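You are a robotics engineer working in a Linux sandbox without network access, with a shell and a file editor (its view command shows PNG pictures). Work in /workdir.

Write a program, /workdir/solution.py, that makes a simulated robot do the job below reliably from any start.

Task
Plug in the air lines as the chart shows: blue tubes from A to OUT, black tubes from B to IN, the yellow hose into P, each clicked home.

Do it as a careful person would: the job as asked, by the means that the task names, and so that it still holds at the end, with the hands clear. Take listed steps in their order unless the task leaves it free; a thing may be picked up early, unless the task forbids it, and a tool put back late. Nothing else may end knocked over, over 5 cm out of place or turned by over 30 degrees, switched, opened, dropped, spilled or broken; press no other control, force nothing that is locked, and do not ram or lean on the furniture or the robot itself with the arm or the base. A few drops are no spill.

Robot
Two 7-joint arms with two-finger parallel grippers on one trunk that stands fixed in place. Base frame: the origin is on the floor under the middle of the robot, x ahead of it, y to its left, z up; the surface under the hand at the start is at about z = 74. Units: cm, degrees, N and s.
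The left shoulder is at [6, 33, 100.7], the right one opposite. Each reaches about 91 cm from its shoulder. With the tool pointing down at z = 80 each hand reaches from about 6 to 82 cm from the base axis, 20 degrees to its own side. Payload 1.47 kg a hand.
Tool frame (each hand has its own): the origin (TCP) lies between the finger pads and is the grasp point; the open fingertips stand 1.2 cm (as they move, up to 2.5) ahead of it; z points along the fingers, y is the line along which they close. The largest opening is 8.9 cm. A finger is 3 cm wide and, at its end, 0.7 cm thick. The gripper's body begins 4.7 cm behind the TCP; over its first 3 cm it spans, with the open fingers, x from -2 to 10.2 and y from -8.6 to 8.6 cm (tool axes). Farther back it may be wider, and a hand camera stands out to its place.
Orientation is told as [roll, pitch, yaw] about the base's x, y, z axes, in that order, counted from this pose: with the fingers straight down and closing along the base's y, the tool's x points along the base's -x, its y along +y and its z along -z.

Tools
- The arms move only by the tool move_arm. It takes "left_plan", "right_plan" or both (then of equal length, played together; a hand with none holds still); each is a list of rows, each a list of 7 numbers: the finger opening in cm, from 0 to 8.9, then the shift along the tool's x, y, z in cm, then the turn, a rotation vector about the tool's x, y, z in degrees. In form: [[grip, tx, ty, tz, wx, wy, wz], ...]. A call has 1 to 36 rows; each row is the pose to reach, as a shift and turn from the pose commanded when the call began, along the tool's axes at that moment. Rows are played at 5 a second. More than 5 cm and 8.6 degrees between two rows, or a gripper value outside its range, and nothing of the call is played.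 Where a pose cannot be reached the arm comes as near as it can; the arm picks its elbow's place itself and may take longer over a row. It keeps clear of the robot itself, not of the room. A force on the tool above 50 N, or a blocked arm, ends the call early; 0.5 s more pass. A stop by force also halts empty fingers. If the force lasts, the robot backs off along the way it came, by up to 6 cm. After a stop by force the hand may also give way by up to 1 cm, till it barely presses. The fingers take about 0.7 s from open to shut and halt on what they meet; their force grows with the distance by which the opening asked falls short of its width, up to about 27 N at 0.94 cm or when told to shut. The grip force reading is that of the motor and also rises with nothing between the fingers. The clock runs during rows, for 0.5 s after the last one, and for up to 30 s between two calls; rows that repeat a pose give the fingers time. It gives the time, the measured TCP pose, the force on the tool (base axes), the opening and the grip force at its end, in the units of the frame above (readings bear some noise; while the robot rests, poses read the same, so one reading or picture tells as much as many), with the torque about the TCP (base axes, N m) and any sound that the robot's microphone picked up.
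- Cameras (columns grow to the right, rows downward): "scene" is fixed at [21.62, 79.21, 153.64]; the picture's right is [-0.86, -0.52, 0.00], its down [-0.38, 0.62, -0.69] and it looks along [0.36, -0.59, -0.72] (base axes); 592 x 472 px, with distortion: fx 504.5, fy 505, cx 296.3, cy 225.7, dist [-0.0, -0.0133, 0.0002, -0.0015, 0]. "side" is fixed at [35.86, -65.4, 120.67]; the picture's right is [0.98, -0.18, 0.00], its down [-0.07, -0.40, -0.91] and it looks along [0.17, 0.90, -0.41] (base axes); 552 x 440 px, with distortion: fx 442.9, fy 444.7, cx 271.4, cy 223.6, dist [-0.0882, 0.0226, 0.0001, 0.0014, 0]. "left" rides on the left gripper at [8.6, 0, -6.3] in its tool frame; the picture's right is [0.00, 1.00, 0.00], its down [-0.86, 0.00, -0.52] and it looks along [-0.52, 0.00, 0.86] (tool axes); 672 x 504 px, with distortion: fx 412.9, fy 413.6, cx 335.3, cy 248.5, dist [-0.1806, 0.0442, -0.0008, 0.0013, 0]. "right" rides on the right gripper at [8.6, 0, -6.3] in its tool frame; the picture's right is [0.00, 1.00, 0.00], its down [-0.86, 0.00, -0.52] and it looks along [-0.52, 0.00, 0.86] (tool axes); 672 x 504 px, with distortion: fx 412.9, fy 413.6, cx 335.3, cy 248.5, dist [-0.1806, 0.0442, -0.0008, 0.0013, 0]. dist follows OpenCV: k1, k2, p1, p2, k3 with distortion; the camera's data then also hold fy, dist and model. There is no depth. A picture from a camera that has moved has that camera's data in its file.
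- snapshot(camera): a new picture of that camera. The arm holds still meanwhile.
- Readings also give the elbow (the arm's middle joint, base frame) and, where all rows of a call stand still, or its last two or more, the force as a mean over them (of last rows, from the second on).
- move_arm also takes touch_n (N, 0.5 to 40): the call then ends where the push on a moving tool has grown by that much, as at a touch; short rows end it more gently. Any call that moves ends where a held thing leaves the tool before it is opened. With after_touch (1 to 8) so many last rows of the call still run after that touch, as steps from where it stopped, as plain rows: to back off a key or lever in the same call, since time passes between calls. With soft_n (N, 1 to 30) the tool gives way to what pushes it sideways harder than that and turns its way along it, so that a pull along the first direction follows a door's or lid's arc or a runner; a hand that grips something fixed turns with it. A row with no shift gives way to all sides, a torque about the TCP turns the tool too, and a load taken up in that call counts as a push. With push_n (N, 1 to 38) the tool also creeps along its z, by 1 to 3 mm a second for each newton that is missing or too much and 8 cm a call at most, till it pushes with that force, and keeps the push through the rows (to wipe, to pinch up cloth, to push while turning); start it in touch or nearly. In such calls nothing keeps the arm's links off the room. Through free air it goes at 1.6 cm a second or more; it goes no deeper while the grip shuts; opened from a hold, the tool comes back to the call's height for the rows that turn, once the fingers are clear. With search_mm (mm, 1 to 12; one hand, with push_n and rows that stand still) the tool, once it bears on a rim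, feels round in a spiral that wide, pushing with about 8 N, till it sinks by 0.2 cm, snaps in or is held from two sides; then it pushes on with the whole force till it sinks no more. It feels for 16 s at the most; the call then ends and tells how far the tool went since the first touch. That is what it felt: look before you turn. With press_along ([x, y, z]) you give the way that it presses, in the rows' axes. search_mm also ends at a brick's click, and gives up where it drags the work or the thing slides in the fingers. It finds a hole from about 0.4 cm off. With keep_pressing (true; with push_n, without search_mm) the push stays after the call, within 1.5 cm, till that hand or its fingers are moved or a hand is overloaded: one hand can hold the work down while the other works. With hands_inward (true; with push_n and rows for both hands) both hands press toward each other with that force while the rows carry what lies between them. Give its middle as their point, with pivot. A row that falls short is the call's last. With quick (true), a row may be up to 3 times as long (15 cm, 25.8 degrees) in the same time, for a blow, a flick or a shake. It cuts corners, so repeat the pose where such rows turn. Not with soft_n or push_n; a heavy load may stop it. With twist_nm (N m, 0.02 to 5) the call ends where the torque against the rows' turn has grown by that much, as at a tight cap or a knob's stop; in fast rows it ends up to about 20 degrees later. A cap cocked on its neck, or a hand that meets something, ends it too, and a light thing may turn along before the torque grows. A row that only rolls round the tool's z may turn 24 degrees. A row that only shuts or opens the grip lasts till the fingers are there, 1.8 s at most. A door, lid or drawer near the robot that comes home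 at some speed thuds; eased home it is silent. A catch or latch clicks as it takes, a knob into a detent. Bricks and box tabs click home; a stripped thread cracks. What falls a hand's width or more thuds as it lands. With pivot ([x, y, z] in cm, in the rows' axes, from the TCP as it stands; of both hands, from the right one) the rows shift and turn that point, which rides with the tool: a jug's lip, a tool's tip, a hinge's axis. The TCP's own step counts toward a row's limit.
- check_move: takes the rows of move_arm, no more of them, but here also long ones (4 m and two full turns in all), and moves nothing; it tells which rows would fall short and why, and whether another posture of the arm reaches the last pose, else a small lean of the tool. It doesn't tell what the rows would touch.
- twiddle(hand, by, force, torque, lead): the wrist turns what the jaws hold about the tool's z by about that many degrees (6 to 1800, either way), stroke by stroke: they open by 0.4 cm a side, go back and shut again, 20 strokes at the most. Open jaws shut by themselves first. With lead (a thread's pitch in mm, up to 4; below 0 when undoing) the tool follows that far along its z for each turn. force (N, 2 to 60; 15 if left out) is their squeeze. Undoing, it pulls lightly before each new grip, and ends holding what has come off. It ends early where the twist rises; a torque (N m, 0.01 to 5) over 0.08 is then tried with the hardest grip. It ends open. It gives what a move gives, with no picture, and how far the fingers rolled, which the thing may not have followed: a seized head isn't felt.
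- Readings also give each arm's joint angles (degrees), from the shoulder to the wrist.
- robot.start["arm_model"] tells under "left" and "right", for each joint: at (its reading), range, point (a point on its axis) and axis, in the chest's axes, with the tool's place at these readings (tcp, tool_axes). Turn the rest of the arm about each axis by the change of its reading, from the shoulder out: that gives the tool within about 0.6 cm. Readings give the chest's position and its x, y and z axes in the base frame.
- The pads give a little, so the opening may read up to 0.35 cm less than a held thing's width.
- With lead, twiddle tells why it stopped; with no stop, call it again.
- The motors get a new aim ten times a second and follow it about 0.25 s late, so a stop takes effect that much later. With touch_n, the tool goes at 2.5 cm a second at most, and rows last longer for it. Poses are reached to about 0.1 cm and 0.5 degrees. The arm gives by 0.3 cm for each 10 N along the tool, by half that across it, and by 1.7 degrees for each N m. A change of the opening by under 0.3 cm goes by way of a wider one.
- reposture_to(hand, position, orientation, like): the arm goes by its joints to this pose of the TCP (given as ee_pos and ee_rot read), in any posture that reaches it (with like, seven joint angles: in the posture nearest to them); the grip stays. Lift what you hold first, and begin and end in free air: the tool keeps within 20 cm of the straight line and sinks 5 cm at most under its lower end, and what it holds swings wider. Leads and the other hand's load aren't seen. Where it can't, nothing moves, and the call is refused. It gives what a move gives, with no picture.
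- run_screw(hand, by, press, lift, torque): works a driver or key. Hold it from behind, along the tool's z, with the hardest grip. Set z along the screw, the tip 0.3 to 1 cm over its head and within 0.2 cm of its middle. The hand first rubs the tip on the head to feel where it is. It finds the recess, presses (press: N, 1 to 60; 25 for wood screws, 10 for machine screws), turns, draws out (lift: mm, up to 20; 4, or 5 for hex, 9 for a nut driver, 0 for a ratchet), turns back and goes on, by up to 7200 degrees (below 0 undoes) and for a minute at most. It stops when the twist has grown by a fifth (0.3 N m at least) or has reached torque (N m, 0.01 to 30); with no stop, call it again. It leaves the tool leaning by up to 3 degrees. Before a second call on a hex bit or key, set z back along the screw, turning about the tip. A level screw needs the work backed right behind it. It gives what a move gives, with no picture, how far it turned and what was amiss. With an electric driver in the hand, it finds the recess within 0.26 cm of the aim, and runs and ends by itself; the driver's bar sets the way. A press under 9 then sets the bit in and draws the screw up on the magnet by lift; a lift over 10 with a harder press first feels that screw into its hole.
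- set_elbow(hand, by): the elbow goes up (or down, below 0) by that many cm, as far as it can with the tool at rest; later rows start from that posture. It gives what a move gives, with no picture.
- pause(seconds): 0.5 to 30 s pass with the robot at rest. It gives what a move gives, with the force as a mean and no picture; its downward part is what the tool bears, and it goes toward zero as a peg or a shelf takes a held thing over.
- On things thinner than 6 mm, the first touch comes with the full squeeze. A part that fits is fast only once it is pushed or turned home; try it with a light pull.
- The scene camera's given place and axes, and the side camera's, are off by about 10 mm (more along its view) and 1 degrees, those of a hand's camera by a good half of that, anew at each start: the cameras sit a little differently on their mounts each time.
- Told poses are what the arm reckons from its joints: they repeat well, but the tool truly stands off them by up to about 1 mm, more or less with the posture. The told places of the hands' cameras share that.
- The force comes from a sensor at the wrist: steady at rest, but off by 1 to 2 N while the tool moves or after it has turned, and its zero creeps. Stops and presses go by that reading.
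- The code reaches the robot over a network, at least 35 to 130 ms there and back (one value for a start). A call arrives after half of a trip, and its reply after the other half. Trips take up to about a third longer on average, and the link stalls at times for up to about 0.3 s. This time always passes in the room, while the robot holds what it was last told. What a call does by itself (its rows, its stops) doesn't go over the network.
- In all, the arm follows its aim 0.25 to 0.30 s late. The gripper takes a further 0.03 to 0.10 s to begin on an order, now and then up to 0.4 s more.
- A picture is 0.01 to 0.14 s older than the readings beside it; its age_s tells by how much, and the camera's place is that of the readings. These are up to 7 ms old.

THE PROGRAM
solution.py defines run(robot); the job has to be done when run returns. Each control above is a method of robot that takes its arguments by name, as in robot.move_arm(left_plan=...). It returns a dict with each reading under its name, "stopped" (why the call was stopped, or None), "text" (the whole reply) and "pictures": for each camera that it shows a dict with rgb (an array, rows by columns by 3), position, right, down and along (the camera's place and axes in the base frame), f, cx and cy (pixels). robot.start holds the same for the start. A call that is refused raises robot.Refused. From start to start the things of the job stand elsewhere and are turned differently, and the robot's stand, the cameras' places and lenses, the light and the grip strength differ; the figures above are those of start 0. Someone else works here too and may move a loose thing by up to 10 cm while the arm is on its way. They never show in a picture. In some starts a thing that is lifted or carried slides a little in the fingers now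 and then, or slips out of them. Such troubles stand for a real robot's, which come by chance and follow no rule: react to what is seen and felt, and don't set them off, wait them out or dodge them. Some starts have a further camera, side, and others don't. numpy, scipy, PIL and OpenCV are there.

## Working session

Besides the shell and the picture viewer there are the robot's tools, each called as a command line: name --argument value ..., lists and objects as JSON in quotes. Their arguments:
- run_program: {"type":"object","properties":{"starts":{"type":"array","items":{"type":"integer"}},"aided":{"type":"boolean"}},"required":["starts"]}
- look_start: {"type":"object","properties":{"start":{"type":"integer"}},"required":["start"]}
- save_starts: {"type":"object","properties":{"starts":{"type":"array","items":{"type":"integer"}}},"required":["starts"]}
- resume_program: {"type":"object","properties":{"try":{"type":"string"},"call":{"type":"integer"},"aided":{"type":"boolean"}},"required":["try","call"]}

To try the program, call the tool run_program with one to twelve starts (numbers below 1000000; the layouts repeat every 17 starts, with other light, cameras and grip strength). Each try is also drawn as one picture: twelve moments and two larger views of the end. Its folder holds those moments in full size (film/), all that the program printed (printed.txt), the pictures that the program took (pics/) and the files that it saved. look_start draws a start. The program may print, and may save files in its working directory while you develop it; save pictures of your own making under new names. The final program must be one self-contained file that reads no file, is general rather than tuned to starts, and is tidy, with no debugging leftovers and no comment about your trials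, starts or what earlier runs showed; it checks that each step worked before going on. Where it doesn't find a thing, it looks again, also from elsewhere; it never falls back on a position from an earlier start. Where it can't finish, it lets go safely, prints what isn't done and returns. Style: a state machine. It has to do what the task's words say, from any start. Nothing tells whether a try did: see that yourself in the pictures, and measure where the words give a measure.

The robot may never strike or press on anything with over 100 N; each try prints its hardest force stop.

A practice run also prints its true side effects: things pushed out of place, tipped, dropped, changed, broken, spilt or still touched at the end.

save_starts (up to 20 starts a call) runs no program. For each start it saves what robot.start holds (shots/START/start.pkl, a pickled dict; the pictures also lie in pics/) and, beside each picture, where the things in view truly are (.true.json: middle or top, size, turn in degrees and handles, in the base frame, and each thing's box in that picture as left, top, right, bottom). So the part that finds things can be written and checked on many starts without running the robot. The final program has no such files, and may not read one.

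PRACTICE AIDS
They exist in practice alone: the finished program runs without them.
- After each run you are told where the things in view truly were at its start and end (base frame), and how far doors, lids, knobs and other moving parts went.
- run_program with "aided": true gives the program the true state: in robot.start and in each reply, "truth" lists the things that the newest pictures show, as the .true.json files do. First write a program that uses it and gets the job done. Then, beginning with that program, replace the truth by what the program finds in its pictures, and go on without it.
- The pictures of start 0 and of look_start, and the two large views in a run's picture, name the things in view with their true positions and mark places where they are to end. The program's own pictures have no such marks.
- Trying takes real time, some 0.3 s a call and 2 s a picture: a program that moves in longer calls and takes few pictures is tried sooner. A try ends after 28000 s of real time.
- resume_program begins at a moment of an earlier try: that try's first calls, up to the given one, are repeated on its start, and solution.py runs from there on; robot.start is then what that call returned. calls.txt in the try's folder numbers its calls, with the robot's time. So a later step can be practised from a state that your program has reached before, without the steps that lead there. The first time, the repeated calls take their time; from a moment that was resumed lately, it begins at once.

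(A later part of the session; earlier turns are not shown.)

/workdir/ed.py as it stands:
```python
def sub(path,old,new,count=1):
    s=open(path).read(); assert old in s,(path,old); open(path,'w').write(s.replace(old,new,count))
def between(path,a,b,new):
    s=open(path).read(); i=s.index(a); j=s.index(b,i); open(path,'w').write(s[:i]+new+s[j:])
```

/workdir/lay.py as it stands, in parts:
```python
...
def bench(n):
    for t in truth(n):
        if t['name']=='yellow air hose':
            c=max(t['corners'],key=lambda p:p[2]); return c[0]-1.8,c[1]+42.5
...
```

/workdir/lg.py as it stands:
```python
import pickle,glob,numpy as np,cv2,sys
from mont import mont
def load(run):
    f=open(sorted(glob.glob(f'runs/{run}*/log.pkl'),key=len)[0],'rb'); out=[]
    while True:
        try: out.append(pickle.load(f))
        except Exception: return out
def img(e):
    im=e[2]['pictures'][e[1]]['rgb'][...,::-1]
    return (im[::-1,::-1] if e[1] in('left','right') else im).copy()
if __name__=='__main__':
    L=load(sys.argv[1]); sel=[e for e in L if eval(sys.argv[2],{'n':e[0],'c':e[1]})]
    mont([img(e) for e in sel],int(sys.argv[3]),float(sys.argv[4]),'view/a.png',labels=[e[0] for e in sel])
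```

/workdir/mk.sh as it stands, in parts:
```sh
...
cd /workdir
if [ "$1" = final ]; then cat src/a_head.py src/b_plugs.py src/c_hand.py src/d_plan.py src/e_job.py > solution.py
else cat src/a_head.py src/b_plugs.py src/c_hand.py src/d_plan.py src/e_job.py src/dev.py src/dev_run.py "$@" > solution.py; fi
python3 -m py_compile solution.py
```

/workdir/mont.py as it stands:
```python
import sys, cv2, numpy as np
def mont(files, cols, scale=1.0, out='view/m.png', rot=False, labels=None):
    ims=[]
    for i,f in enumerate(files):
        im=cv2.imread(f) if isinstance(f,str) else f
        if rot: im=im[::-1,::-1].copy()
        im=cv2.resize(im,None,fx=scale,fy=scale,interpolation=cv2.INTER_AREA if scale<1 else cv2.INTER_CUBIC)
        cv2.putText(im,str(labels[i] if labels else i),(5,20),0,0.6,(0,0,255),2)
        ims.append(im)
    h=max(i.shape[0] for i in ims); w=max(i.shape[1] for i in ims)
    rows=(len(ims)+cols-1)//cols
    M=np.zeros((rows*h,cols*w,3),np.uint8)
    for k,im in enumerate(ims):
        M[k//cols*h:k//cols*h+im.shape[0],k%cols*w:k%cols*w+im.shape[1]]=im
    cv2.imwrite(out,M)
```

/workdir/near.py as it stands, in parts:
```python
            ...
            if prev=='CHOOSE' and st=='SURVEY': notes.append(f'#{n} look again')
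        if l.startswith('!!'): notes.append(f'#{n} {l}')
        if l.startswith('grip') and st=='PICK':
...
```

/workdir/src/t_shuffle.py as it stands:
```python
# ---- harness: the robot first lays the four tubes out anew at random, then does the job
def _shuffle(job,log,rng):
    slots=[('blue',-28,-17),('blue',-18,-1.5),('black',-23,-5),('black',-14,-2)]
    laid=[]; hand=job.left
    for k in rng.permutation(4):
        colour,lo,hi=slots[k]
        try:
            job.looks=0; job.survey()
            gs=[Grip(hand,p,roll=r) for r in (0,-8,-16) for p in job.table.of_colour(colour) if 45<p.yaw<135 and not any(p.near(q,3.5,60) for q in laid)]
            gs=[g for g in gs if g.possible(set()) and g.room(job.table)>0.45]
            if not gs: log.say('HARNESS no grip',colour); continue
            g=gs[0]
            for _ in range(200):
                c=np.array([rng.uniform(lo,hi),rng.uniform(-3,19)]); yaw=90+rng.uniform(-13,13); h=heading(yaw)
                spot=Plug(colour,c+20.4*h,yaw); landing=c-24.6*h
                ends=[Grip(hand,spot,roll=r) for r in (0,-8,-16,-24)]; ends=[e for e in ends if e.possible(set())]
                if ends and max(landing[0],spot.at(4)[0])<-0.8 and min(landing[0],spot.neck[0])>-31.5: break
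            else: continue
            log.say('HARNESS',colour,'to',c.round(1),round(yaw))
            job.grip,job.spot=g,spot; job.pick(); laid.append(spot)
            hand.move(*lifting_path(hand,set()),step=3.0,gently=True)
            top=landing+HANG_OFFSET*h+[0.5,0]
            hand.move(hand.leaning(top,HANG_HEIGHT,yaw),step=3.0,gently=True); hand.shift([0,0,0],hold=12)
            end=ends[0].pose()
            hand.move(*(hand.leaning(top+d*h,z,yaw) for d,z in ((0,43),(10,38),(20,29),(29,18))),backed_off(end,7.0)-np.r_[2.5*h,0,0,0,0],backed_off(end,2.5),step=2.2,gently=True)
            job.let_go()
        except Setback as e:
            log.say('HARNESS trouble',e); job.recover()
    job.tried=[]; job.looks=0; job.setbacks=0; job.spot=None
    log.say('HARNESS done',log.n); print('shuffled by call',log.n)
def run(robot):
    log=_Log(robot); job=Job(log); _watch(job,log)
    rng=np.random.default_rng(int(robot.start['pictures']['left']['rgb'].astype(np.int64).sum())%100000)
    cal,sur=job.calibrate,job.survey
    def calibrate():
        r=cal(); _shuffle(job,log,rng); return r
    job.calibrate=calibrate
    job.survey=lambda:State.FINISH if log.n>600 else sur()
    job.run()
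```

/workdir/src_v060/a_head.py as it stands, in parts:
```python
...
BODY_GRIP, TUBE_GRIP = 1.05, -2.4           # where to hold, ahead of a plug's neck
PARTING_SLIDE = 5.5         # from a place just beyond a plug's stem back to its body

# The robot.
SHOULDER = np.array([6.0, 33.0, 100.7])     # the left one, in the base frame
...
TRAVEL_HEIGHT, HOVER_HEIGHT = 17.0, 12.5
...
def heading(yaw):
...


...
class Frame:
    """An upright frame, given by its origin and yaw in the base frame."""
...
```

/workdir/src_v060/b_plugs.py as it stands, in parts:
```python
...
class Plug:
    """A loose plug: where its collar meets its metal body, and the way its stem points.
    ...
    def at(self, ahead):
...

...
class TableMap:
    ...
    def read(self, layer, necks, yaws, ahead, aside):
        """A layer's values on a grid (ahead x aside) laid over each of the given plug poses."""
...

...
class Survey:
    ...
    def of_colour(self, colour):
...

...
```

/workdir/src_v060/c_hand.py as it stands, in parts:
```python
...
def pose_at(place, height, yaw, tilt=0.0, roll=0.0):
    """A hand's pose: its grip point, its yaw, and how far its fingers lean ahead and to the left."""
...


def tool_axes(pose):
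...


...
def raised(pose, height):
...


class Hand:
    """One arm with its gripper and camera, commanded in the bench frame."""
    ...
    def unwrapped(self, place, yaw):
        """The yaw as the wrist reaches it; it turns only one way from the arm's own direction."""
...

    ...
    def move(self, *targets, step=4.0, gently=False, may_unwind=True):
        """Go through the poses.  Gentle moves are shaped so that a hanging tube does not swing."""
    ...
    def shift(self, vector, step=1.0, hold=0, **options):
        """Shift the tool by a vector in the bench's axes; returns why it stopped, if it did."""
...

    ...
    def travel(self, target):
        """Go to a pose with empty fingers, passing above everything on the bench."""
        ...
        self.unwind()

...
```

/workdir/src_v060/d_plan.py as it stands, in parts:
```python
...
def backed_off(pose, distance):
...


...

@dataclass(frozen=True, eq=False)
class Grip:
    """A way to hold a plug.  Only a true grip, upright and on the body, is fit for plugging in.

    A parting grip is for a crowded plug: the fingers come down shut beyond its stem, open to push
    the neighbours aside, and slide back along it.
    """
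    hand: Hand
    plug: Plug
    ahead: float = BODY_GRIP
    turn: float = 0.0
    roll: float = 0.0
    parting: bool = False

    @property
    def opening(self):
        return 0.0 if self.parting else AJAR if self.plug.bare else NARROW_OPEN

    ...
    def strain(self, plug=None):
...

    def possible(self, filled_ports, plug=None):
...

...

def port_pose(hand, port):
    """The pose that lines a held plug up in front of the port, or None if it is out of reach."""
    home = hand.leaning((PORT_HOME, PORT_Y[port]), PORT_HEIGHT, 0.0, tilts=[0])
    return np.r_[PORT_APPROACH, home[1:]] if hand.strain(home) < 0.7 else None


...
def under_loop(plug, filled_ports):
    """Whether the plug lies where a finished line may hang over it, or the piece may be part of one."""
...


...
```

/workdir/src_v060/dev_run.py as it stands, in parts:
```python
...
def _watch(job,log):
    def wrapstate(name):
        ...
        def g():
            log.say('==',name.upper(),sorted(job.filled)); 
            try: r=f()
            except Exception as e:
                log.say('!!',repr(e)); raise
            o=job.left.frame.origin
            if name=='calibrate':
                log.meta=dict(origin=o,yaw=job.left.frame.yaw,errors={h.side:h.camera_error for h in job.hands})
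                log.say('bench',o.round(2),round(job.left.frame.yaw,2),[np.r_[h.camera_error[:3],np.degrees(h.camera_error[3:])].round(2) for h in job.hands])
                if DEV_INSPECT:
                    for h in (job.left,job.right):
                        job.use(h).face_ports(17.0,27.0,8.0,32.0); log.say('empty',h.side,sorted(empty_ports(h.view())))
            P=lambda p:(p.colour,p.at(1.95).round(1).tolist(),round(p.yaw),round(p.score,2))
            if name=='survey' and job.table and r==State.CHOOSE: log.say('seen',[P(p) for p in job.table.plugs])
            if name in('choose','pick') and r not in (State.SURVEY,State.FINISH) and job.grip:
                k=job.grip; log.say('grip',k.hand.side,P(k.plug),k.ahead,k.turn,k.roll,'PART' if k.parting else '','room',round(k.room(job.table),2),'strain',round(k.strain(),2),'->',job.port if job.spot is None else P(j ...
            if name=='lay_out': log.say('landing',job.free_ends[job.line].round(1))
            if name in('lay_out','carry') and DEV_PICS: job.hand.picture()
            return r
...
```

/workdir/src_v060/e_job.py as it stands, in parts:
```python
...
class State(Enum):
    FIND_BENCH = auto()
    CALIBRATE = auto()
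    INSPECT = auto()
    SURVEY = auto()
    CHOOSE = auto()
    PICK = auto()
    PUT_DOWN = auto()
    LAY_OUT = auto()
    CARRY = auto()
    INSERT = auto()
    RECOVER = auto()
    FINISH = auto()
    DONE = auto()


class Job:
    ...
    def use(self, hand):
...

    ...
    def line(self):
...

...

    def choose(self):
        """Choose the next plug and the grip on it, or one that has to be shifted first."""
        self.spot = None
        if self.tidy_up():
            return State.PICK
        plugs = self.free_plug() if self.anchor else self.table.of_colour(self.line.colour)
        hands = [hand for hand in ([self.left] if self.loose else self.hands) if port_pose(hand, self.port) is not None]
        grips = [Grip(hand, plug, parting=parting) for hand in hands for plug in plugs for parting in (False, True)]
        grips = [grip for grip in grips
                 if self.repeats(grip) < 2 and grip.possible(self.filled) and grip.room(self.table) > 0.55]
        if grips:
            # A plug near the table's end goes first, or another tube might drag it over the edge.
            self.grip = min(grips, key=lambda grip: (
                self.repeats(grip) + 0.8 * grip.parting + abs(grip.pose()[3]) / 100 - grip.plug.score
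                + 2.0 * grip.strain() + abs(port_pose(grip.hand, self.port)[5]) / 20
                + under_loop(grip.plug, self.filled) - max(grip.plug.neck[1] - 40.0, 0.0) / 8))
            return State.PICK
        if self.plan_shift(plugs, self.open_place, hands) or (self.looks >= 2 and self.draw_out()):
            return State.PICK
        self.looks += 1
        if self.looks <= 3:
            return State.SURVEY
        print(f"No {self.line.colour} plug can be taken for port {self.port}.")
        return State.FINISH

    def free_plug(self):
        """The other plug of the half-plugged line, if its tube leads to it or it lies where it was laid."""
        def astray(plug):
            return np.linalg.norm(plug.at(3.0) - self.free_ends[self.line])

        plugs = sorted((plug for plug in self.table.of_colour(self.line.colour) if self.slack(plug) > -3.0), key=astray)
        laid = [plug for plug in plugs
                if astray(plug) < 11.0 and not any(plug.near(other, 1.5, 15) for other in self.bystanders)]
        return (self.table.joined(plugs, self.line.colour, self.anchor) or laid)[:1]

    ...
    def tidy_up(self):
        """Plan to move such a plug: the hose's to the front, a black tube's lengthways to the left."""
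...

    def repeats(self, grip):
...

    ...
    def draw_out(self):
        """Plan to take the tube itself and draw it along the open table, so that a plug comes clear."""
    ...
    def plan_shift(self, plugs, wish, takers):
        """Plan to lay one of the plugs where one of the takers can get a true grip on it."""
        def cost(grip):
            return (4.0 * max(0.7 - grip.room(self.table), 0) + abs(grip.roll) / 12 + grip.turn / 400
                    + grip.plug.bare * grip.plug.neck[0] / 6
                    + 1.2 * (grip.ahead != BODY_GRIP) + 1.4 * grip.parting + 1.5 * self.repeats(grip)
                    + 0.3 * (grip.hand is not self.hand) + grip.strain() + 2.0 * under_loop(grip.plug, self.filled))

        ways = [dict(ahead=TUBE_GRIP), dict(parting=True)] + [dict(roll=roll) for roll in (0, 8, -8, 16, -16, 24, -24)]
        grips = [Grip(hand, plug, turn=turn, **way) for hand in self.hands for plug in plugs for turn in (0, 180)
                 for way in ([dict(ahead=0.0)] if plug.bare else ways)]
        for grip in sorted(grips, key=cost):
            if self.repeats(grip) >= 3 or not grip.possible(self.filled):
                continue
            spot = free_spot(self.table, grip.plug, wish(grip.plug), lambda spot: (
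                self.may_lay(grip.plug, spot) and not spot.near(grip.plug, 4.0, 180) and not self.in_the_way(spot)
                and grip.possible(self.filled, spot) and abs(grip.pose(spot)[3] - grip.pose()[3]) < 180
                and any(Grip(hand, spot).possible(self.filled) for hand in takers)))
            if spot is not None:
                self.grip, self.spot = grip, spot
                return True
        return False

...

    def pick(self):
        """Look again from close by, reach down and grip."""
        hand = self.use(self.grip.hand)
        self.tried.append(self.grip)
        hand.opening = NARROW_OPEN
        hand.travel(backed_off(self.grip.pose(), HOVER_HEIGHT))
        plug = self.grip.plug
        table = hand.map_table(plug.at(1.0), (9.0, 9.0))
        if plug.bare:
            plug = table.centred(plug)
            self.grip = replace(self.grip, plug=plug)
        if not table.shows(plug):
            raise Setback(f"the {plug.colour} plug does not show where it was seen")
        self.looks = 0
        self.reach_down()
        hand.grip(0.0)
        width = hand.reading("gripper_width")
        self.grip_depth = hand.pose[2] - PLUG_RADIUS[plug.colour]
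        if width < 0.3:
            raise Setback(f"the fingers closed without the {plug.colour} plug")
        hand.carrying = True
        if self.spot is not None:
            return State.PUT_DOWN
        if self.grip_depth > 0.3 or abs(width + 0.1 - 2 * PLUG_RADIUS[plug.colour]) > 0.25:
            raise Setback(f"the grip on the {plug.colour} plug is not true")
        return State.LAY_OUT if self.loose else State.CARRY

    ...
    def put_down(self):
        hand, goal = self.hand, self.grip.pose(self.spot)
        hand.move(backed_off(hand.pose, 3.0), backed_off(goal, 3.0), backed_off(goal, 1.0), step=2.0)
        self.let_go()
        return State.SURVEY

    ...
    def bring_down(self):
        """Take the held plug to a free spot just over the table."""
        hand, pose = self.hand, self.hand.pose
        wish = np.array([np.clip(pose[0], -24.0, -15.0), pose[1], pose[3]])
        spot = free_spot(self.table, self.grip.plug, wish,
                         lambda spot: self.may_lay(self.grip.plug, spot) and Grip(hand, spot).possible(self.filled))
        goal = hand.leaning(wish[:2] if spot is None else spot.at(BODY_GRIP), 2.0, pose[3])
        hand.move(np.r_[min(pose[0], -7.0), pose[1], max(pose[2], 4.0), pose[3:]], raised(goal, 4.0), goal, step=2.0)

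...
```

```bash
cd /workdir && python3 lg.py 061_start30 "124<n<146 or 195<n<210" 4 0.6 && python3 sh.py 061_start22 146 160 -m | cut -c1-420
```

```text
  #147 t=337.9 l n=15 [42.88, 45.67, 106.85] [0.2, 0.2, 90.1] F [0.0, -0.1, -0.1] w 8.84 0.0 q [0, -18, -16, 118, -5, 80, -104]
seen [('blue', [-20.7, -15.4], -93, 0.87), ('black', [-18.1, 25.2], 93, 0.85), ('black', [-11.4, -2.4], -86, 0.82), ('blue', [-4.5, -7.1], -88, 0.81), ('yellow', [-25.6, -26.8], 80, 0.8), ('black', [-19.6, -19.3], -93, 0.73), ('black', [-12.3, 41.8], 90, 0.7), ('blue', [-19.3, 29.1], 92, 0.69), ('blue', [-6.2, 37.3], 93, 0.68)]
== CHOOSE  # 148
grip left ('black', [-18.1, 25.2], 93, 0.85) 1.05 0 0  room 0.17 strain 0.0 -> ('black', [-18.0, 42.0], 90, 0.85) depth -0.03
== PICK  # 148
  #149 t=341.7 l n=7 [41.8, 34.44, 88.97] [-0.1, -0.2, 93.0] F [0.2, -0.2, -0.9] w 2.85 0.1 q [5, -16, -7, 146, -3, 49, -87]
  #151 t=343.3 l n=4 [41.75, 34.45, 79.07] [-0.1, -0.2, 93.0] F [-0.2, -0.2, -0.6] w 2.85 0.0 q [5, -1, -7, 152, 0, 29, -89]
  #152 t=344.5 l n=3 [41.71, 34.36, 77.57] [0.0, 0.2, 93.5] F [-0.4, 0.3, 0.0] w 2.85 0.0 q [5, 2, -7, 152, 1, 26, -90]
  #153 t=346.8 l n=11 [41.76, 34.41, 76.83] [0.0, 0.3, 93.5] F [-0.4, 0.1, 1.4] w 2.85 0.2 q [5, 4, -7, 152, 2, 24, -90] the force on the tool changed by as much as was asked{'stopped in row 8 (left hand)': "the force on the tool 
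  #154 t=352.8 l n=3 [41.79, 34.4, 76.88] [0.0, 0.4, 93.5] F [-0.34, 0.27, 1.83] w 1.66 27.6 q [5, 4, -7, 152, 2, 24, -90]
grip left ('black', [-18.1, 25.2], 93, 0.85) 1.05 0 0  room 0.17 strain 0.0 -> ('black', [-18.0, 42.0], 90, 0.85) depth 0.32
== PUT_DOWN  # 154
  #155 t=356.4 l n=12 [41.62, 51.15, 77.49] [0.2, 0.0, 90.1] F [0.0, 0.0, -0.4] w 2.52 2.3 q [-9, 9, -18, 144, 6, 28, -121] the force on the tool passed its limit at 50 N (the readings are from after the stop){'stops so far': '1, 
!! Setback('the left arm was stopped: stopped in row 12 (left hand): the force on the tool passed its limit at 50 N (the readings are from after the stop); the commanded pose is now the measured one')
== RECOVER  # 155
  #156 t=357.9 l n=4 [41.64, 52.27, 77.82] [0.0, -0.1, 90.0] F [0.0, 0.0, -0.3] w 0.0 20.3 q [-10, 9, -18, 142, 6, 29, -123]  {'stops so far': '1, the hardest at 50 N'}
  #157 t=359.5 l n=3 [41.63, 52.25, 77.81] [0.0, -0.1, 90.0] F [-0.2, 0.14, -0.08] w 2.81 0.0 q [-10, 9, -18, 142, 6, 29, -123]  {'stops so far': '1, the hardest at 50 N'}
  #158 t=360.5 l n=2 [41.54, 52.23, 85.77] [-0.1, -0.2, 90.0] F [0.0, -0.1, 0.0] w 2.81 0.0 q [-9, -3, -19, 140, -2, 43, -117]  {'stops so far': '1, the hardest at 50 N'}
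  #159 t=363.2 l n=10 [35.04, 30.04, 106.81] [-0.2, -0.1, 45.2] F [-0.1, 0.1, -0.1] w 2.81 0.0 q [10, -37, -3, 133, -2, 84, -127]  {'stops so far': '1, the hardest at 50 N'}
== SURVEY  # 159
  #160 t=367.0 l n=13 [34.49, -12.0, 110.89] [-0.2, 0.1, -0.1] F [-0.3, 0.2, 0.0] w 8.88 0.1 q [34, 14, 28, 78, -6, 89, -118]  {'stops so far': '1, the hardest at 50 N'}
```

View /workdir/view/a.png

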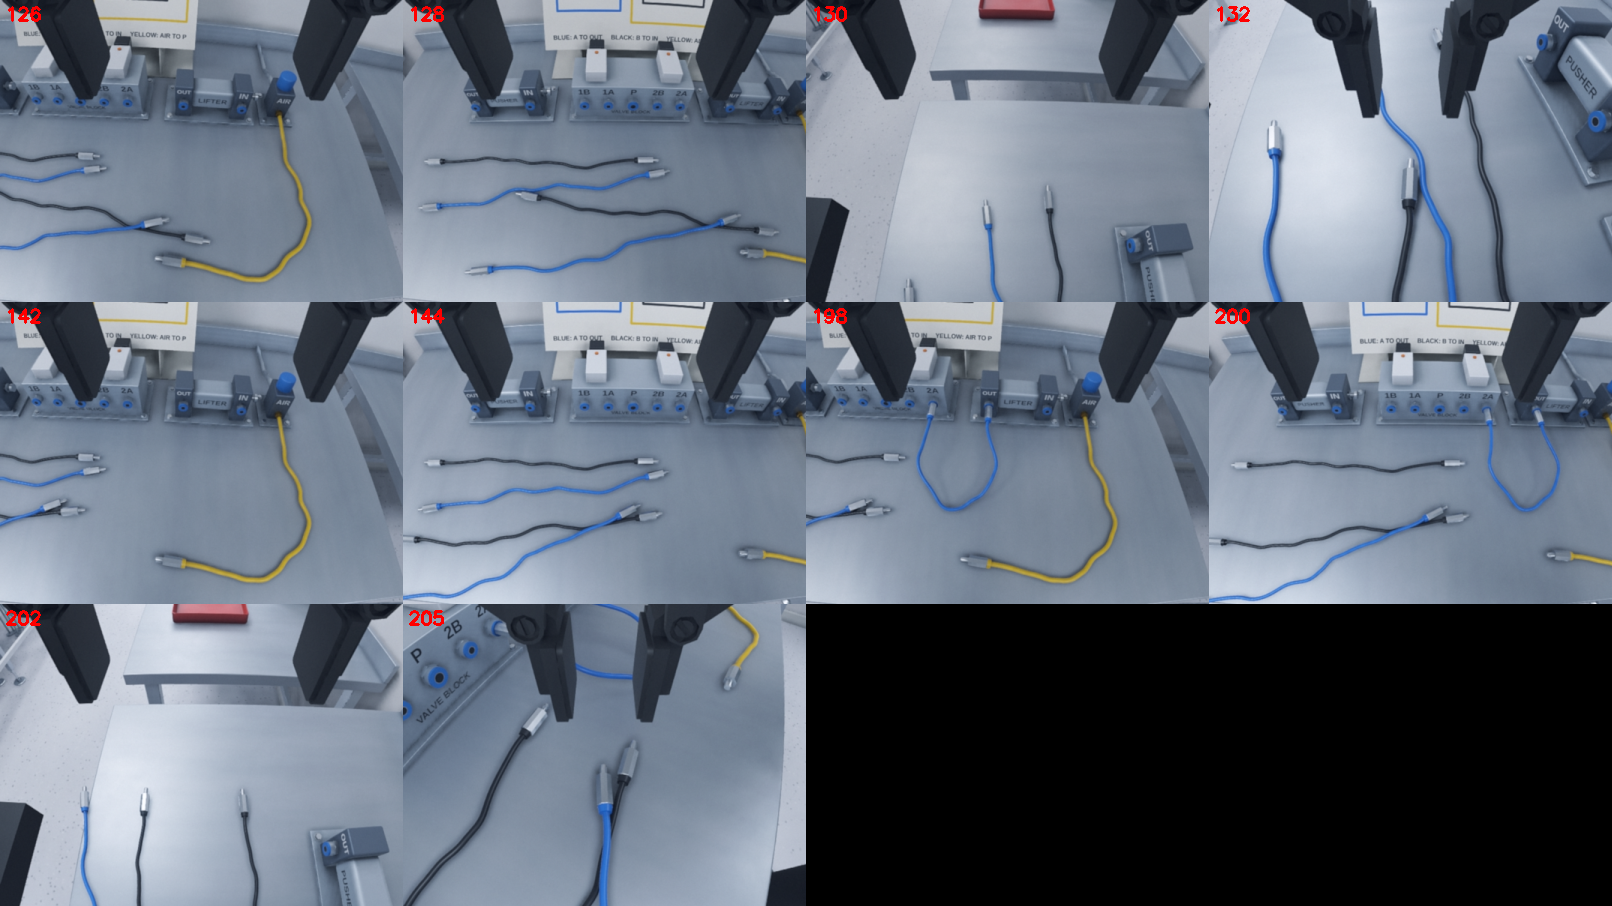

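```bash
cd /workdir && python3 sh.py 061_start29 94 604 | sed 's/, 0\.[0-9]*)/)/g' | grep -v '^== PUT_DOWN\|^== CHOOSE.*grip' | cut -c1-330; python3 lg.py 061_start29 "n in (132,134,136,138,139,163,164,486,488,490,492,494,496,528,529,590)" 4 0.6
```

```text
HARNESS done 94
== SURVEY  # 94 seen [('blue', [-4.6, 31.9], 92), ('black', [-16.9, -14.9], -87), ('blue', [-21.8, -23.6], -80), ('blue', [-2.6, -12.6], -86), ('black', [-3.3, 21.2], 94), ('black', [-19.5, 29.8], 94), ('blue', [-30.2, 20.1], 100), ('yellow', [-2.8, -29.3], -8), ('black', [-1.5, -23.3], -82)]
== PICK  # 100 grip left ('yellow', [-2.8, -29.3], -8) 1.05 0 0  room 0.98 strain 0.08 -> ('yellow', [-27.4, -27.4], 55) depth -0.22
== PICK  # 117 grip left ('black', [-19.3, 29.6], 93) 1.05 0 0  room 1.11 strain 0.0 -> ('black', [-19.2, 42.0], 90) depth -0.05
== PICK  # 134 !! Setback('the fingers closed without the black plug')
== RECOVER  # 142 == SURVEY  # 145 seen [('blue', [-4.5, 32.0], 93), ('blue', [-2.6, -12.6], -84), ('black', [-17.7, -2.3], -84), ('blue', [-21.8, -23.6], -80), ('yellow', [-27.2, -27.0], 75), ('blue', [-30.2, 20.2], 100), ('black', [-19.3, 42.1], 90), ('black', [-1.4, -23.3], -81), ('black', [-1.8, 21.0], 88)]
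== PICK  # 159 !! Setback('the fingers closed without the black plug')
== RECOVER  # 167 == SURVEY  # 170 seen [('blue', [-2.7, -12.6], -84), ('black', [-17.7, -2.3], -87), ('blue', [-4.6, 32.1], 90), ('blue', [-21.9, -23.6], -80), ('yellow', [-27.2, -26.9], 75), ('blue', [-30.2, 20.2], 100), ('black', [-19.3, 42.0], 90), ('black', [-0.7, 20.9], 84), ('black', [-1.9, -23.2], -82)]
== PICK  # 185 grip right ('blue', [-21.9, -23.6], -80) 1.05 0 0  room 1.15 strain 0.0 -> ('blue', [-17.4, -19.1], -80) depth -0.06
== PICK  # 206 grip right ('blue', [-17.4, -19.2], -78) 1.05 0 0  room 1.15 strain 0.0 -> ('blue', [-12.9, -19.2], -78) depth -0.05
== PICK  # 225 grip left ('blue', [-31.5, 21.0], 117) 1.05 0 8  room 1.15 strain 0.63 -> ('blue', [-28.5, 24.0], 117) depth 0.13
== PICK  # 243 grip left ('blue', [-28.4, 24.1], 116) 1.05 0.0 0.0  room 1.15 strain 0.63 -> 2A depth -0.09
== LAY_OUT  # 249 landing [-18.8 -41.5]
== INSERT  # 254 == SURVEY  # 261 seen [('blue', [-21.5, -39.6], -81)]
== PICK  # 265 grip right ('blue', [-21.5, -39.6], -81) 1.05 0.0 0.0  room 0.6 strain 0.0 -> lifter OUT depth -0.05
== CARRY  # 271 == INSERT  # 273 == SURVEY  # 280 seen [('black', [-17.7, -2.3], -84), ('blue', [-4.4, 32.0], 90), ('blue', [-2.5, -12.6], -82), ('yellow', [-27.1, -27.0], 72), ('black', [-19.2, 42.0], 90), ('black', [-0.7, 20.7], 82)]
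== PICK  # 290 grip left ('blue', [-4.4, 32.0], 90) 1.05 0 -16  room 1.15 strain 0.0 -> ('blue', [-11.0, 32.0], 90) depth 0.25
== PICK  # 310 grip left ('blue', [-11.5, 32.2], 94) 1.05 0.0 0.0  room 1.14 strain 0.0 -> 1A depth -0.08
== LAY_OUT  # 316 landing [-18.8  36.7]
== INSERT  # 321 == SURVEY  # 328 seen [('blue', [-18.2, 32.8], 69), ('black', [-17.7, -2.3], -84), ('yellow', [-27.2, -26.9], 74), ('black', [-19.3, 42.0], 90), ('black', [-1.2, 21.6], 84), ('black', [-2.9, -22.6], -93)]
== PICK  # 338 grip left ('blue', [-18.2, 32.8], 69) 1.05 0.0 0.0 PART room 0.7 strain 0.0 -> pusher OUT depth 0.24
== CARRY  # 347 == INSERT  # 349 !! Setback('the plug did not click into port pusher OUT')
== RECOVER  # 379 == INSPECT  # 386 == SURVEY  # 391 seen [('black', [-17.7, -3.2], -88), ('blue', [-13.8, 34.1], 57), ('yellow', [-27.2, -27.0], 74), ('black', [-20.9, 41.0], 90), ('black', [-1.3, 21.6], 84), ('black', [-2.8, -22.5], -90)]
== PICK  # 409 grip left ('blue', [-13.8, 34.1], 57) 1.05 0.0 0.0 PART room 0.7 strain 0.0 -> pusher OUT depth -0.07
== CARRY  # 418 == INSERT  # 420 == SURVEY  # 427 seen [('black', [-17.7, -3.1], -87), ('yellow', [-27.2, -26.9], 74), ('black', [-20.9, 40.9], 90), ('black', [-1.3, 21.6], 82), ('black', [-2.8, -22.5], -90)]
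== PICK  # 434 grip left ('black', [-20.9, 40.9], 90) 1.05 0.0 0.0  room 1.15 strain 0.0 -> 2B depth -0.08
== LAY_OUT  # 440 landing [-18.8 -36.7]
== INSERT  # 445 == SURVEY  # 452 seen [('yellow', [-27.4, -26.9], 75), ('black', [-20.4, -35.1], -74)]
== PICK  # 456 grip right ('black', [-20.4, -35.1], -74) 1.05 0.0 0.0  room 1.07 strain 0.0 -> lifter IN depth -0.07
== CARRY  # 462 == INSERT  # 464 == SURVEY  # 471 seen [('yellow', [-27.2, -27.0], 74), ('black', [-1.3, 21.6], 84), ('black', [-3.0, -22.5], -94)]
== CHOOSE  # 481 == SURVEY  # 481 seen [('yellow', [-27.2, -27.0], 74), ('black', [-2.9, -22.4], -93), ('black', [-1.3, 21.6], 82)]
== CHOOSE  # 496 == SURVEY  # 496 seen [('yellow', [-27.2, -27.0], 74)]
== CHOOSE  # 510 == SURVEY  # 510 seen [('yellow', [-27.2, -27.1], 74), ('black', [-1.4, 21.9], 82), ('black', [-2.9, -22.7], -93)]
== PICK  # 524 grip left ('black', [-1.4, 21.9], 82) 1.05 0 -24  room 1.15 strain 0.0 -> ('black', [-7.7, 21.9], 82) depth 0.5
== RECOVER  # 533 == INSPECT  # 536 == SURVEY  # 541 seen [('yellow', [-27.2, -27.0], 74), ('black', [-1.5, 21.7], 84), ('black', [-2.8, -22.5], -90)]
== CHOOSE  # 557 == SURVEY  # 557 seen [('yellow', [-27.3, -27.0], 75)]
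== CHOOSE  # 571 == SURVEY  # 571 seen [('yellow', [-27.3, -27.0], 75), ('black', [-1.5, 21.8], 86), ('black', [-2.9, -22.6], -90)]
== PICK  # 585 grip left ('black', [-1.5, 21.8], 86) 1.05 0 -24  room 1.15 strain 0.0 -> ('black', [-7.8, 23.3], 86) depth 0.55
== RECOVER  # 594 == INSPECT  # 597 == FINISH  # 602 
```

View /workdir/view/a.png

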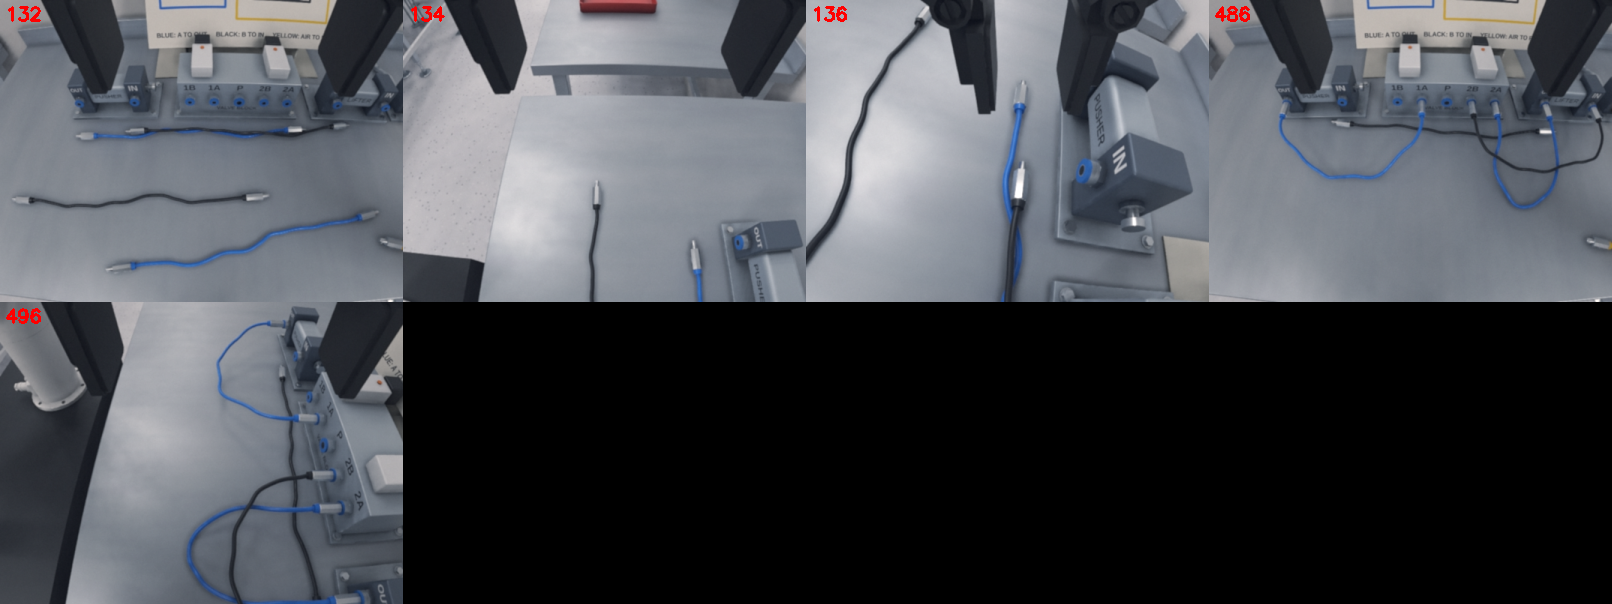

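```bash
cd /workdir && python3 - <<'E'
from ed import *
sub('src/a_head.py','''PARTING_SLIDE = 5.5         # from a place just beyond a plug's stem back to its body
''','''PARTING_SLIDE = 5.5         # from a place just beyond a plug's stem back to its body
RAKE_ROLL, RAKE_STROKE = 36.0, 6.5          # the fingers' lean, and how far they draw a tube from the bench
''')
sub('src/d_plan.py','''def port_pose(hand, port):''','''@dataclass(frozen=True, eq=False)
class Rake(Grip):
    """No hold at all: the shut fingers lean in between the bench and a tube, that far behind its plug."""
    ahead: float = 0.0
    roll: float = RAKE_ROLL
    behind: float = 0.0

    def pose(self, plug=None):
        place = np.array([np.clip(self.plug.neck[0] + 2.0, -0.3, 0.6), self.plug.at(-self.behind)[1]])
        yaw = self.hand.unwrapped(place, 90.0 + self.turn)
        return pose_at(place, 1.0, yaw, 0.0, -self.roll * heading(yaw)[1])

    def room(self, survey):
        return np.inf


def port_pose(hand, port):''')
sub('src/e_job.py','''    PICK = auto()
''','''    RAKE = auto()
    PICK = auto()
''')
between('src/e_job.py','    def choose(self):','    def free_plug(self):','''    def choose(self):
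        """Choose the next plug and the grip on it, or one that has to be shifted first."""
        self.spot = None
        plugs = self.free_plug() if self.anchor else self.table.of_colour(self.line.colour)
        hands = [hand for hand in ([self.left] if self.loose else self.hands) if port_pose(hand, self.port) is not None]
        planned = (self.tidy_up() or self.plan_grip(plugs, hands) or self.plan_shift(plugs, self.open_place, hands)
                   or self.looks >= 2 and self.draw_out())
        if planned:
            return State.RAKE if isinstance(self.grip, Rake) else State.PICK
        self.looks += 1
        if self.looks <= 3:
            return State.SURVEY
        print(f"No {self.line.colour} plug can be taken for port {self.port}.")
        return State.FINISH

    def plan_grip(self, plugs, hands):
        """Plan a true grip.  A plug near the table's end goes first, or another tube might drag it over the edge."""
        def cost(grip):
            return (self.repeats(grip) + 0.8 * grip.parting + abs(grip.pose()[3]) / 100 - grip.plug.score
                    + 2.0 * grip.strain() + abs(port_pose(grip.hand, self.port)[5]) / 20
                    + under_loop(grip.plug, self.filled) - max(grip.plug.neck[1] - 40.0, 0.0) / 8)

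        grips = [Grip(hand, plug, parting=parting) for hand in hands for plug in plugs for parting in (False, True)]
        grips = [grip for grip in grips
                 if self.repeats(grip) < 2 and grip.possible(self.filled) and grip.room(self.table) > 0.55]
        if grips:
            self.grip = min(grips, key=cost)
        return bool(grips)

''')
sub('src/e_job.py','''        """Plan to lay one of the plugs where one of the takers can get a true grip on it."""''','''        """Plan to lay one of the plugs where one of the takers can get a true grip on it, or to rake it out."""''')
sub('src/e_job.py','''for roll in (0, 8, -8, 16, -16, 24, -24)]''','''for roll in (0, 8, -8, 16, -16)]''')
sub('src/e_job.py','''        for grip in sorted(grips, key=cost):
            if self.repeats(grip) >= 3 or not grip.possible(self.filled):
                continue
''','''        grips += [Rake(hand, plug, turn=turn, behind=behind) for behind in np.arange(2.5, 18.0, 1.0)
                  for hand in self.hands for plug in plugs for turn in (0, 180)
                  if not plug.bare and plug.neck[0] > -8.0 and abs(heading(plug.yaw)[1]) > 0.7]
        for grip in sorted(grips, key=cost):
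            if self.repeats(grip) >= 3 or not grip.possible(self.filled):
                continue
            if isinstance(grip, Rake):
                self.grip = grip
                return True
''')
sub('src/e_job.py','''    def pick(self):''','''    def rake(self):
        """Set the shut fingertips down behind a tube and draw it away from the bench."""
        hand, pose = self.use(self.grip.hand), self.grip.pose()
        self.tried.append(self.grip)
        hand.opening = 0.0
        hand.travel(backed_off(pose, HOVER_HEIGHT))
        hand.move(backed_off(pose, 2.0), step=2.0)
        hand.shift(2.6 * tool_axes(pose)[:, 2], step=0.16, touch_n=3.0)
        hand.shift([0, 0, 0.15])
        hand.shift([min(self.grip.plug.neck[0], -2.0) - RAKE_STROKE - hand.pose[0], 0, 0], step=0.5, touch_n=10.0)
        hand.move(raised(hand.pose, 4.0), backed_off(hand.pose, HOVER_HEIGHT), step=2.5)
        return State.SURVEY

    def pick(self):''')
sub('src/e_job.py','''backed_off(goal, 3.0), backed_off(goal, 1.0), step=2.0)''','''backed_off(goal, 3.0), backed_off(goal, 2.2), step=2.0)''')
sub('src/e_job.py','''spot.at(BODY_GRIP), 2.0, pose[3])''','''spot.at(BODY_GRIP), 3.0, pose[3])''')
sub('src/dev_run.py',"'PART' if k.parting else ''","'PART' if k.parting else f'RAKE{k.behind}' if isinstance(k,Rake) else ''")
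sub('near.py',"        if l.startswith('!!')","        if l.startswith('grip') and 'RAKE' in l: notes.append(f'#{n} {l[5:]}')\n        if l.startswith('!!')")
E
./mk.sh final && cat > t_rake.py <<'E'
import numpy as np, pickle, glob, solution as S
from lg import load
e=load('061_start29')[20]
class R: start=e[2]
for X0,Y0 in ((55,15),(55,25),(65,5),(65,15)):
  for x,y,yaw in ((-2.5,26.6,85),(-1.3,19.6,84),(-0.3,31,90),(-0.5,33,90),(-6.6,32.6,92),(-2.9,-20.5,-90),(-0.5,-8,-90),(-1,-14,-90)):
    out=[]
    for filled in (set(),{'2A','lifter OUT'},{'2A','lifter OUT','1A','pusher OUT','2B','lifter IN'}):
      r=[]
      for side in ('left','right'):
        h=S.Hand(R,side); h.frame=S.Frame((X0,Y0,74),0)
        for turn in (0,180):
          b=next((b for b in np.arange(2.5,18,1.0) if S.Rake(h,S.Plug('black',np.array([x,y]),yaw),turn=turn,behind=b).possible(filled)),None)
          if b: r.append(f'{side[0]}{turn}:{b}')
      out.append(' '.join(r) or '-')
    print((X0,Y0),(x,y),' | '.join(out))
E
python3 t_rake.py; python3 sh.py 061_start19 132 146 -m | cut -c1-200; python3 sh.py 061_start27 118 130 -m | cut -c1-200
```

```text
(55, 15) (-2.5, 26.6) l0:9.5 l180:9.5 r180:13.5 | l0:9.5 l180:9.5 r180:13.5 | l0:12.5 l180:9.5 r180:13.5
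(55, 15) (-1.3, 19.6) l0:2.5 l180:2.5 | l0:2.5 l180:2.5 | l180:2.5
(55, 15) (-0.3, 31) l0:14.5 l180:14.5 | l0:14.5 l180:14.5 | l0:16.5 l180:14.5
(55, 15) (-0.5, 33) l0:16.5 l180:16.5 | l0:16.5 l180:16.5 | l180:16.5
(55, 15) (-6.6, 32.6) l0:3.5 l180:3.5 | l0:3.5 l180:3.5 | l0:4.5 l180:4.5
(55, 15) (-2.9, -20.5) l0:3.5 r180:3.5 | l0:4.5 r180:5.5 | l0:4.5
(55, 15) (-0.5, -8) - | - | -
(55, 15) (-1, -14) - | - | -
(55, 25) (-2.5, 26.6) l0:9.5 l180:9.5 | l0:9.5 l180:9.5 | l0:12.5 l180:9.5
(55, 25) (-1.3, 19.6) l0:2.5 l180:2.5 | l0:2.5 l180:2.5 | l180:2.5
(55, 25) (-0.3, 31) l0:14.5 l180:14.5 | l0:14.5 l180:14.5 | l0:16.5 l180:14.5
(55, 25) (-0.5, 33) l0:16.5 l180:16.5 | l0:16.5 l180:16.5 | l180:16.5
(55, 25) (-6.6, 32.6) l0:3.5 l180:3.5 | l0:3.5 l180:3.5 | l0:4.5 l180:4.5
(55, 25) (-2.9, -20.5) l0:3.5 r180:3.5 | l0:4.5 r180:5.5 | l0:4.5
(55, 25) (-0.5, -8) - | - | -
(55, 25) (-1, -14) - | - | -
(65, 5) (-2.5, 26.6) l0:9.5 l180:9.5 r180:10.5 | l0:9.5 l180:9.5 r180:10.5 | l0:12.5 l180:9.5 r180:10.5
(65, 5) (-1.3, 19.6) l0:2.5 l180:2.5 r180:3.5 | l0:2.5 l180:2.5 r180:3.5 | l180:2.5 r180:3.5
(65, 5) (-0.3, 31) l0:14.5 l180:14.5 r180:15.5 | l0:14.5 l180:14.5 r180:15.5 | l0:16.5 l180:14.5 r180:15.5
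(65, 5) (-0.5, 33) l0:16.5 l180:16.5 r180:17.5 | l0:16.5 l180:16.5 r180:17.5 | l180:16.5 r180:17.5
(65, 5) (-6.6, 32.6) l0:3.5 l180:3.5 r180:16.5 | l0:3.5 l180:3.5 r180:16.5 | l0:4.5 l180:4.5 r180:16.5
(65, 5) (-2.9, -20.5) l0:3.5 r180:3.5 | l0:4.5 r180:5.5 | l0:4.5
(65, 5) (-0.5, -8) - | - | -
(65, 5) (-1, -14) - | - | -
(65, 15) (-2.5, 26.6) l0:9.5 l180:9.5 | l0:9.5 l180:9.5 | l0:12.5 l180:9.5
(65, 15) (-1.3, 19.6) l0:2.5 l180:2.5 | l0:2.5 l180:2.5 | l180:2.5
(65, 15) (-0.3, 31) l0:14.5 l180:14.5 | l0:14.5 l180:14.5 | l0:16.5 l180:14.5
(65, 15) (-0.5, 33) l0:16.5 l180:16.5 | l0:16.5 l180:16.5 | l180:16.5
(65, 15) (-6.6, 32.6) l0:3.5 l180:3.5 | l0:3.5 l180:3.5 | l0:4.5 l180:4.5
(65, 15) (-2.9, -20.5) l0:3.5 r180:3.5 | l0:4.5 r180:5.5 | l0:4.5
(65, 15) (-0.5, -8) - | - | -
(65, 15) (-1, -14) - | - | -
seen [('black', [-10.9, -19.4], -86, 0.9), ('blue', [-5.3, -19.9], -81, 0.88), ('blue', [-15.0, -20.7], -93, 0.87), ('blue', [-16.3, 23.2], 110, 0.82), ('blue', [-12.7, 24.0], 87, 0.79), ('yellow', [-
== CHOOSE  # 132
grip left ('black', [-11.2, 25.4], 92, 0.73) 1.05 0 0.0 PART room 0.7 strain 0.0 -> ('black', [-11.2, 42.0], 90, 0.73) depth -0.1
== PICK  # 132
  #133 t=296.8 l n=7 [48.8, 34.51, 88.98] [0.5, -0.3, 91.3] F [0.0, 0.2, -0.3] w 2.84 0.0 q [13, -2, -15, 132, -1, 50, -90]
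  #135 t=298.5 l n=5 [48.77, 39.92, 79.12] [-0.4, 0.1, 91.3] F [0.1, -0.1, -0.2] w 0.0 21.1 q [8, 11, -16, 137, 6, 32, -102]
  #136 t=299.8 l n=3 [48.62, 39.92, 77.62] [0.0, 0.2, 91.4] F [0.3, 0.3, 0.1] w 0.0 20.8 q [7, 14, -16, 137, 8, 30, -104]
  #137 t=301.1 l n=3 [48.64, 39.92, 76.91] [0.0, 0.2, 91.3] F [-0.1, 0.0, -0.2] w 0.0 20.5 q [7, 15, -15, 137, 8, 29, -104]
  #138 t=302.8 l n=3 [48.64, 39.92, 76.91] [0.0, 0.2, 91.3] F [0.07, 0.14, 0.04] w 3.38 0.1 q [7, 15, -16, 137, 8, 29, -104]
  #139 t=304.9 l n=7 [48.84, 34.43, 76.94] [0.1, -0.4, 91.4] F [-0.1, 0.6, 0.0] w 3.38 0.0 q [12, 14, -14, 138, 6, 29, -95]
  #140 t=306.5 l n=6 [48.85, 34.4, 76.43] [0.1, -0.4, 91.4] F [0.1, 0.1, 0.2] w 3.38 0.0 q [12, 15, -13, 138, 6, 28, -95] the force on the tool changed by as much as was asked{'stopped in row 5 (left 
  #141 t=308.7 l n=3 [48.85, 34.39, 76.48] [0.1, -0.3, 91.3] F [-0.32, 0.17, 1.46] w 2.12 27.8 q [12, 15, -13, 138, 6, 28, -95]
grip left ('black', [-11.2, 25.4], 92, 0.73) 1.05 0 0.0 PART room 0.7 strain 0.0 -> ('black', [-11.2, 42.0], 90, 0.73) depth -0.12
== PUT_DOWN  # 141
  #142 t=309.7 l n=12 [48.79, 34.4, 76.73] [0.0, -0.3, 91.4] F [0.8, 0.1, 0.1] w 2.16 28.0 q [12, 14, -13, 138, 6, 28, -95] the held thing left the tool{'stopped in row 2 (left hand)': 'the held thing
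!! Setback('the left arm was stopped: stopped in row 2 (left hand): the held thing left the tool; the commanded pose is now the measured one')
== RECOVER  # 142
  #143 t=311.4 l n=5 [52.47, 35.49, 77.66] [0.1, -0.4, 91.3] F [-0.1, 0.0, -0.7] w 2.16 28.5 q [10, 18, -13, 130, 7, 33, -96]
  #144 t=314.0 l n=11 [52.46, 35.44, 76.49] [0.1, -0.4, 91.3] F [-0.1, 0.3, -0.2] w 2.12 28.1 q [10, 20, -12, 130, 7, 31, -97] the force on the tool changed by as much as was asked{'stopped in row 10 
  #145 t=315.6 l n=3 [52.46, 35.44, 76.49] [0.1, -0.4, 91.3] F [0.0, 0.23, 0.06] w 5.0 0.1 q [10, 20, -12, 130, 7, 31, -97]
  #146 t=317.5 l n=6 [52.5, 35.39, 89.01] [0.1, -0.4, 91.4] F [-0.2, 0.2, -0.3] w 5.0 0.0 q [11, 5, -14, 125, 1, 51, -92]
  #119 t=258.7 l n=10 [34.39, 30.98, 110.67] [0.0, -0.1, -0.1] F [0.8, -0.7, 1.1] w 8.89 0.0 q [18, -38, -9, 126, -5, 91, -170]
  #121 t=262.5 l n=15 [43.02, 60.61, 106.79] [0.0, 0.1, 90.2] F [-0.1, 0.3, -0.5] w 8.89 0.0 q [-6, -4, -30, 104, -2, 79, -125]
seen [('black', [-11.6, 33.2], 98, 0.78), ('yellow', [-27.3, -27.2], 68, 0.78), ('blue', [-11.1, -20.9], -100, 0.77), ('black', [-6.5, -13.1], -87, 0.75), ('blue', [-6.1, 37.2], 90, 0.72), ('black', [
== CHOOSE  # 122
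grip left ('black', [-11.6, 33.2], 98, 0.78) 1.05 0 0  room 0.56 strain 0.0 -> ('black', [-11.3, 42.0], 90, 0.78) depth -0.18
== PICK  # 122
  #123 t=266.1 l n=6 [48.66, 57.12, 89.08] [0.0, -0.1, 96.8] F [-0.1, 0.5, -0.2] w 2.76 0.1 q [-5, 10, -26, 119, 5, 52, -116]
  #125 t=267.7 l n=5 [48.58, 57.27, 78.97] [-0.1, 0.2, 97.7] F [0.0, 0.1, -0.1] w 2.76 0.0 q [-8, 21, -22, 124, 13, 38, -122]
  #126 t=268.7 l n=2 [48.62, 57.24, 77.82] [-0.2, 0.1, 97.6] F [-0.7, -0.4, 4.3] w 2.8 0.2 q [-9, 23, -21, 124, 14, 36, -122]
  #127 t=269.7 l n=12 [48.63, 57.24, 77.83] [-0.1, 0.1, 97.6] F [0.3, -0.3, 0.5] w 2.76 0.1 q [-9, 23, -21, 124, 14, 36, -122] the force on the tool changed by as much as was asked{'stopped in row 3 (
  #128 t=271.5 l n=3 [48.63, 57.23, 77.84] [-0.1, 0.1, 97.6] F [0.04, -0.12, 0.37] w 0.0 22.4 q [-9, 23, -21, 124, 14, 36, -122]
!! Setback('the fingers closed without the black plug')
== RECOVER  # 128
  #129 t=273.0 l n=3 [48.59, 57.22, 77.84] [-0.1, 0.1, 97.6] F [0.06, -0.03, -0.12] w 2.8 0.1 q [-9, 23, -21, 124, 14, 36, -122]
  #130 t=274.1 l n=2 [48.54, 57.23, 85.78] [-0.2, 0.1, 97.6] F [0.0, -0.3, -0.3] w 2.8 0.0 q [-7, 13, -24, 122, 7, 47, -117]
```

```bash
cd /workdir && python3 - <<'E'
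from ed import *
sub('src/e_job.py','np.arange(2.5, 18.0, 1.0)','np.arange(-1.5, 18.0)')
s=open('src/t_shuffle.py').read()
s=s.replace("def _shuffle(job,log,rng):","NEAR=False\ndef _shuffle(job,log,rng):")
s=s.replace("    for k in rng.permutation(4):","    if NEAR: slots=[('black' if rng.random()<0.7 else 'blue',-2.6,-0.6)]\n    for k in rng.permutation(len(slots)):")
s=s.replace("            g=gs[0]","            g=max(gs,key=lambda g:g.plug.neck[0]+g.roll) if NEAR else gs[0]")
s=s.replace("yaw=90+rng.uniform(-13,13); h=heading(yaw)","yaw=90+rng.uniform(-13,13)\n                if NEAR: c[1]=rng.uniform(-3,12); yaw=90+rng.uniform(-5,3)\n                h=heading(yaw)")
s=s.replace("for r in (0,-8,-16,-24)]; ends","for r in (0,-8,-16,-24,-32)]; ends").replace("spot.at(4)[0])<-0.8","spot.at(4)[0])<-0.5")
s=s.replace("State.FINISH if log.n>600 else sur()","State.FINISH if log.n>600 or NEAR and (log.n>210 or '1A' in job.filled) else sur()")
open('src/t_shuffle.py','w').write(s)
open('src/t_nearbench.py','w').write('NEAR=True\n')
E
./mk.sh src/t_shuffle.py src/t_nearbench.py
```

```text
(no output)
```

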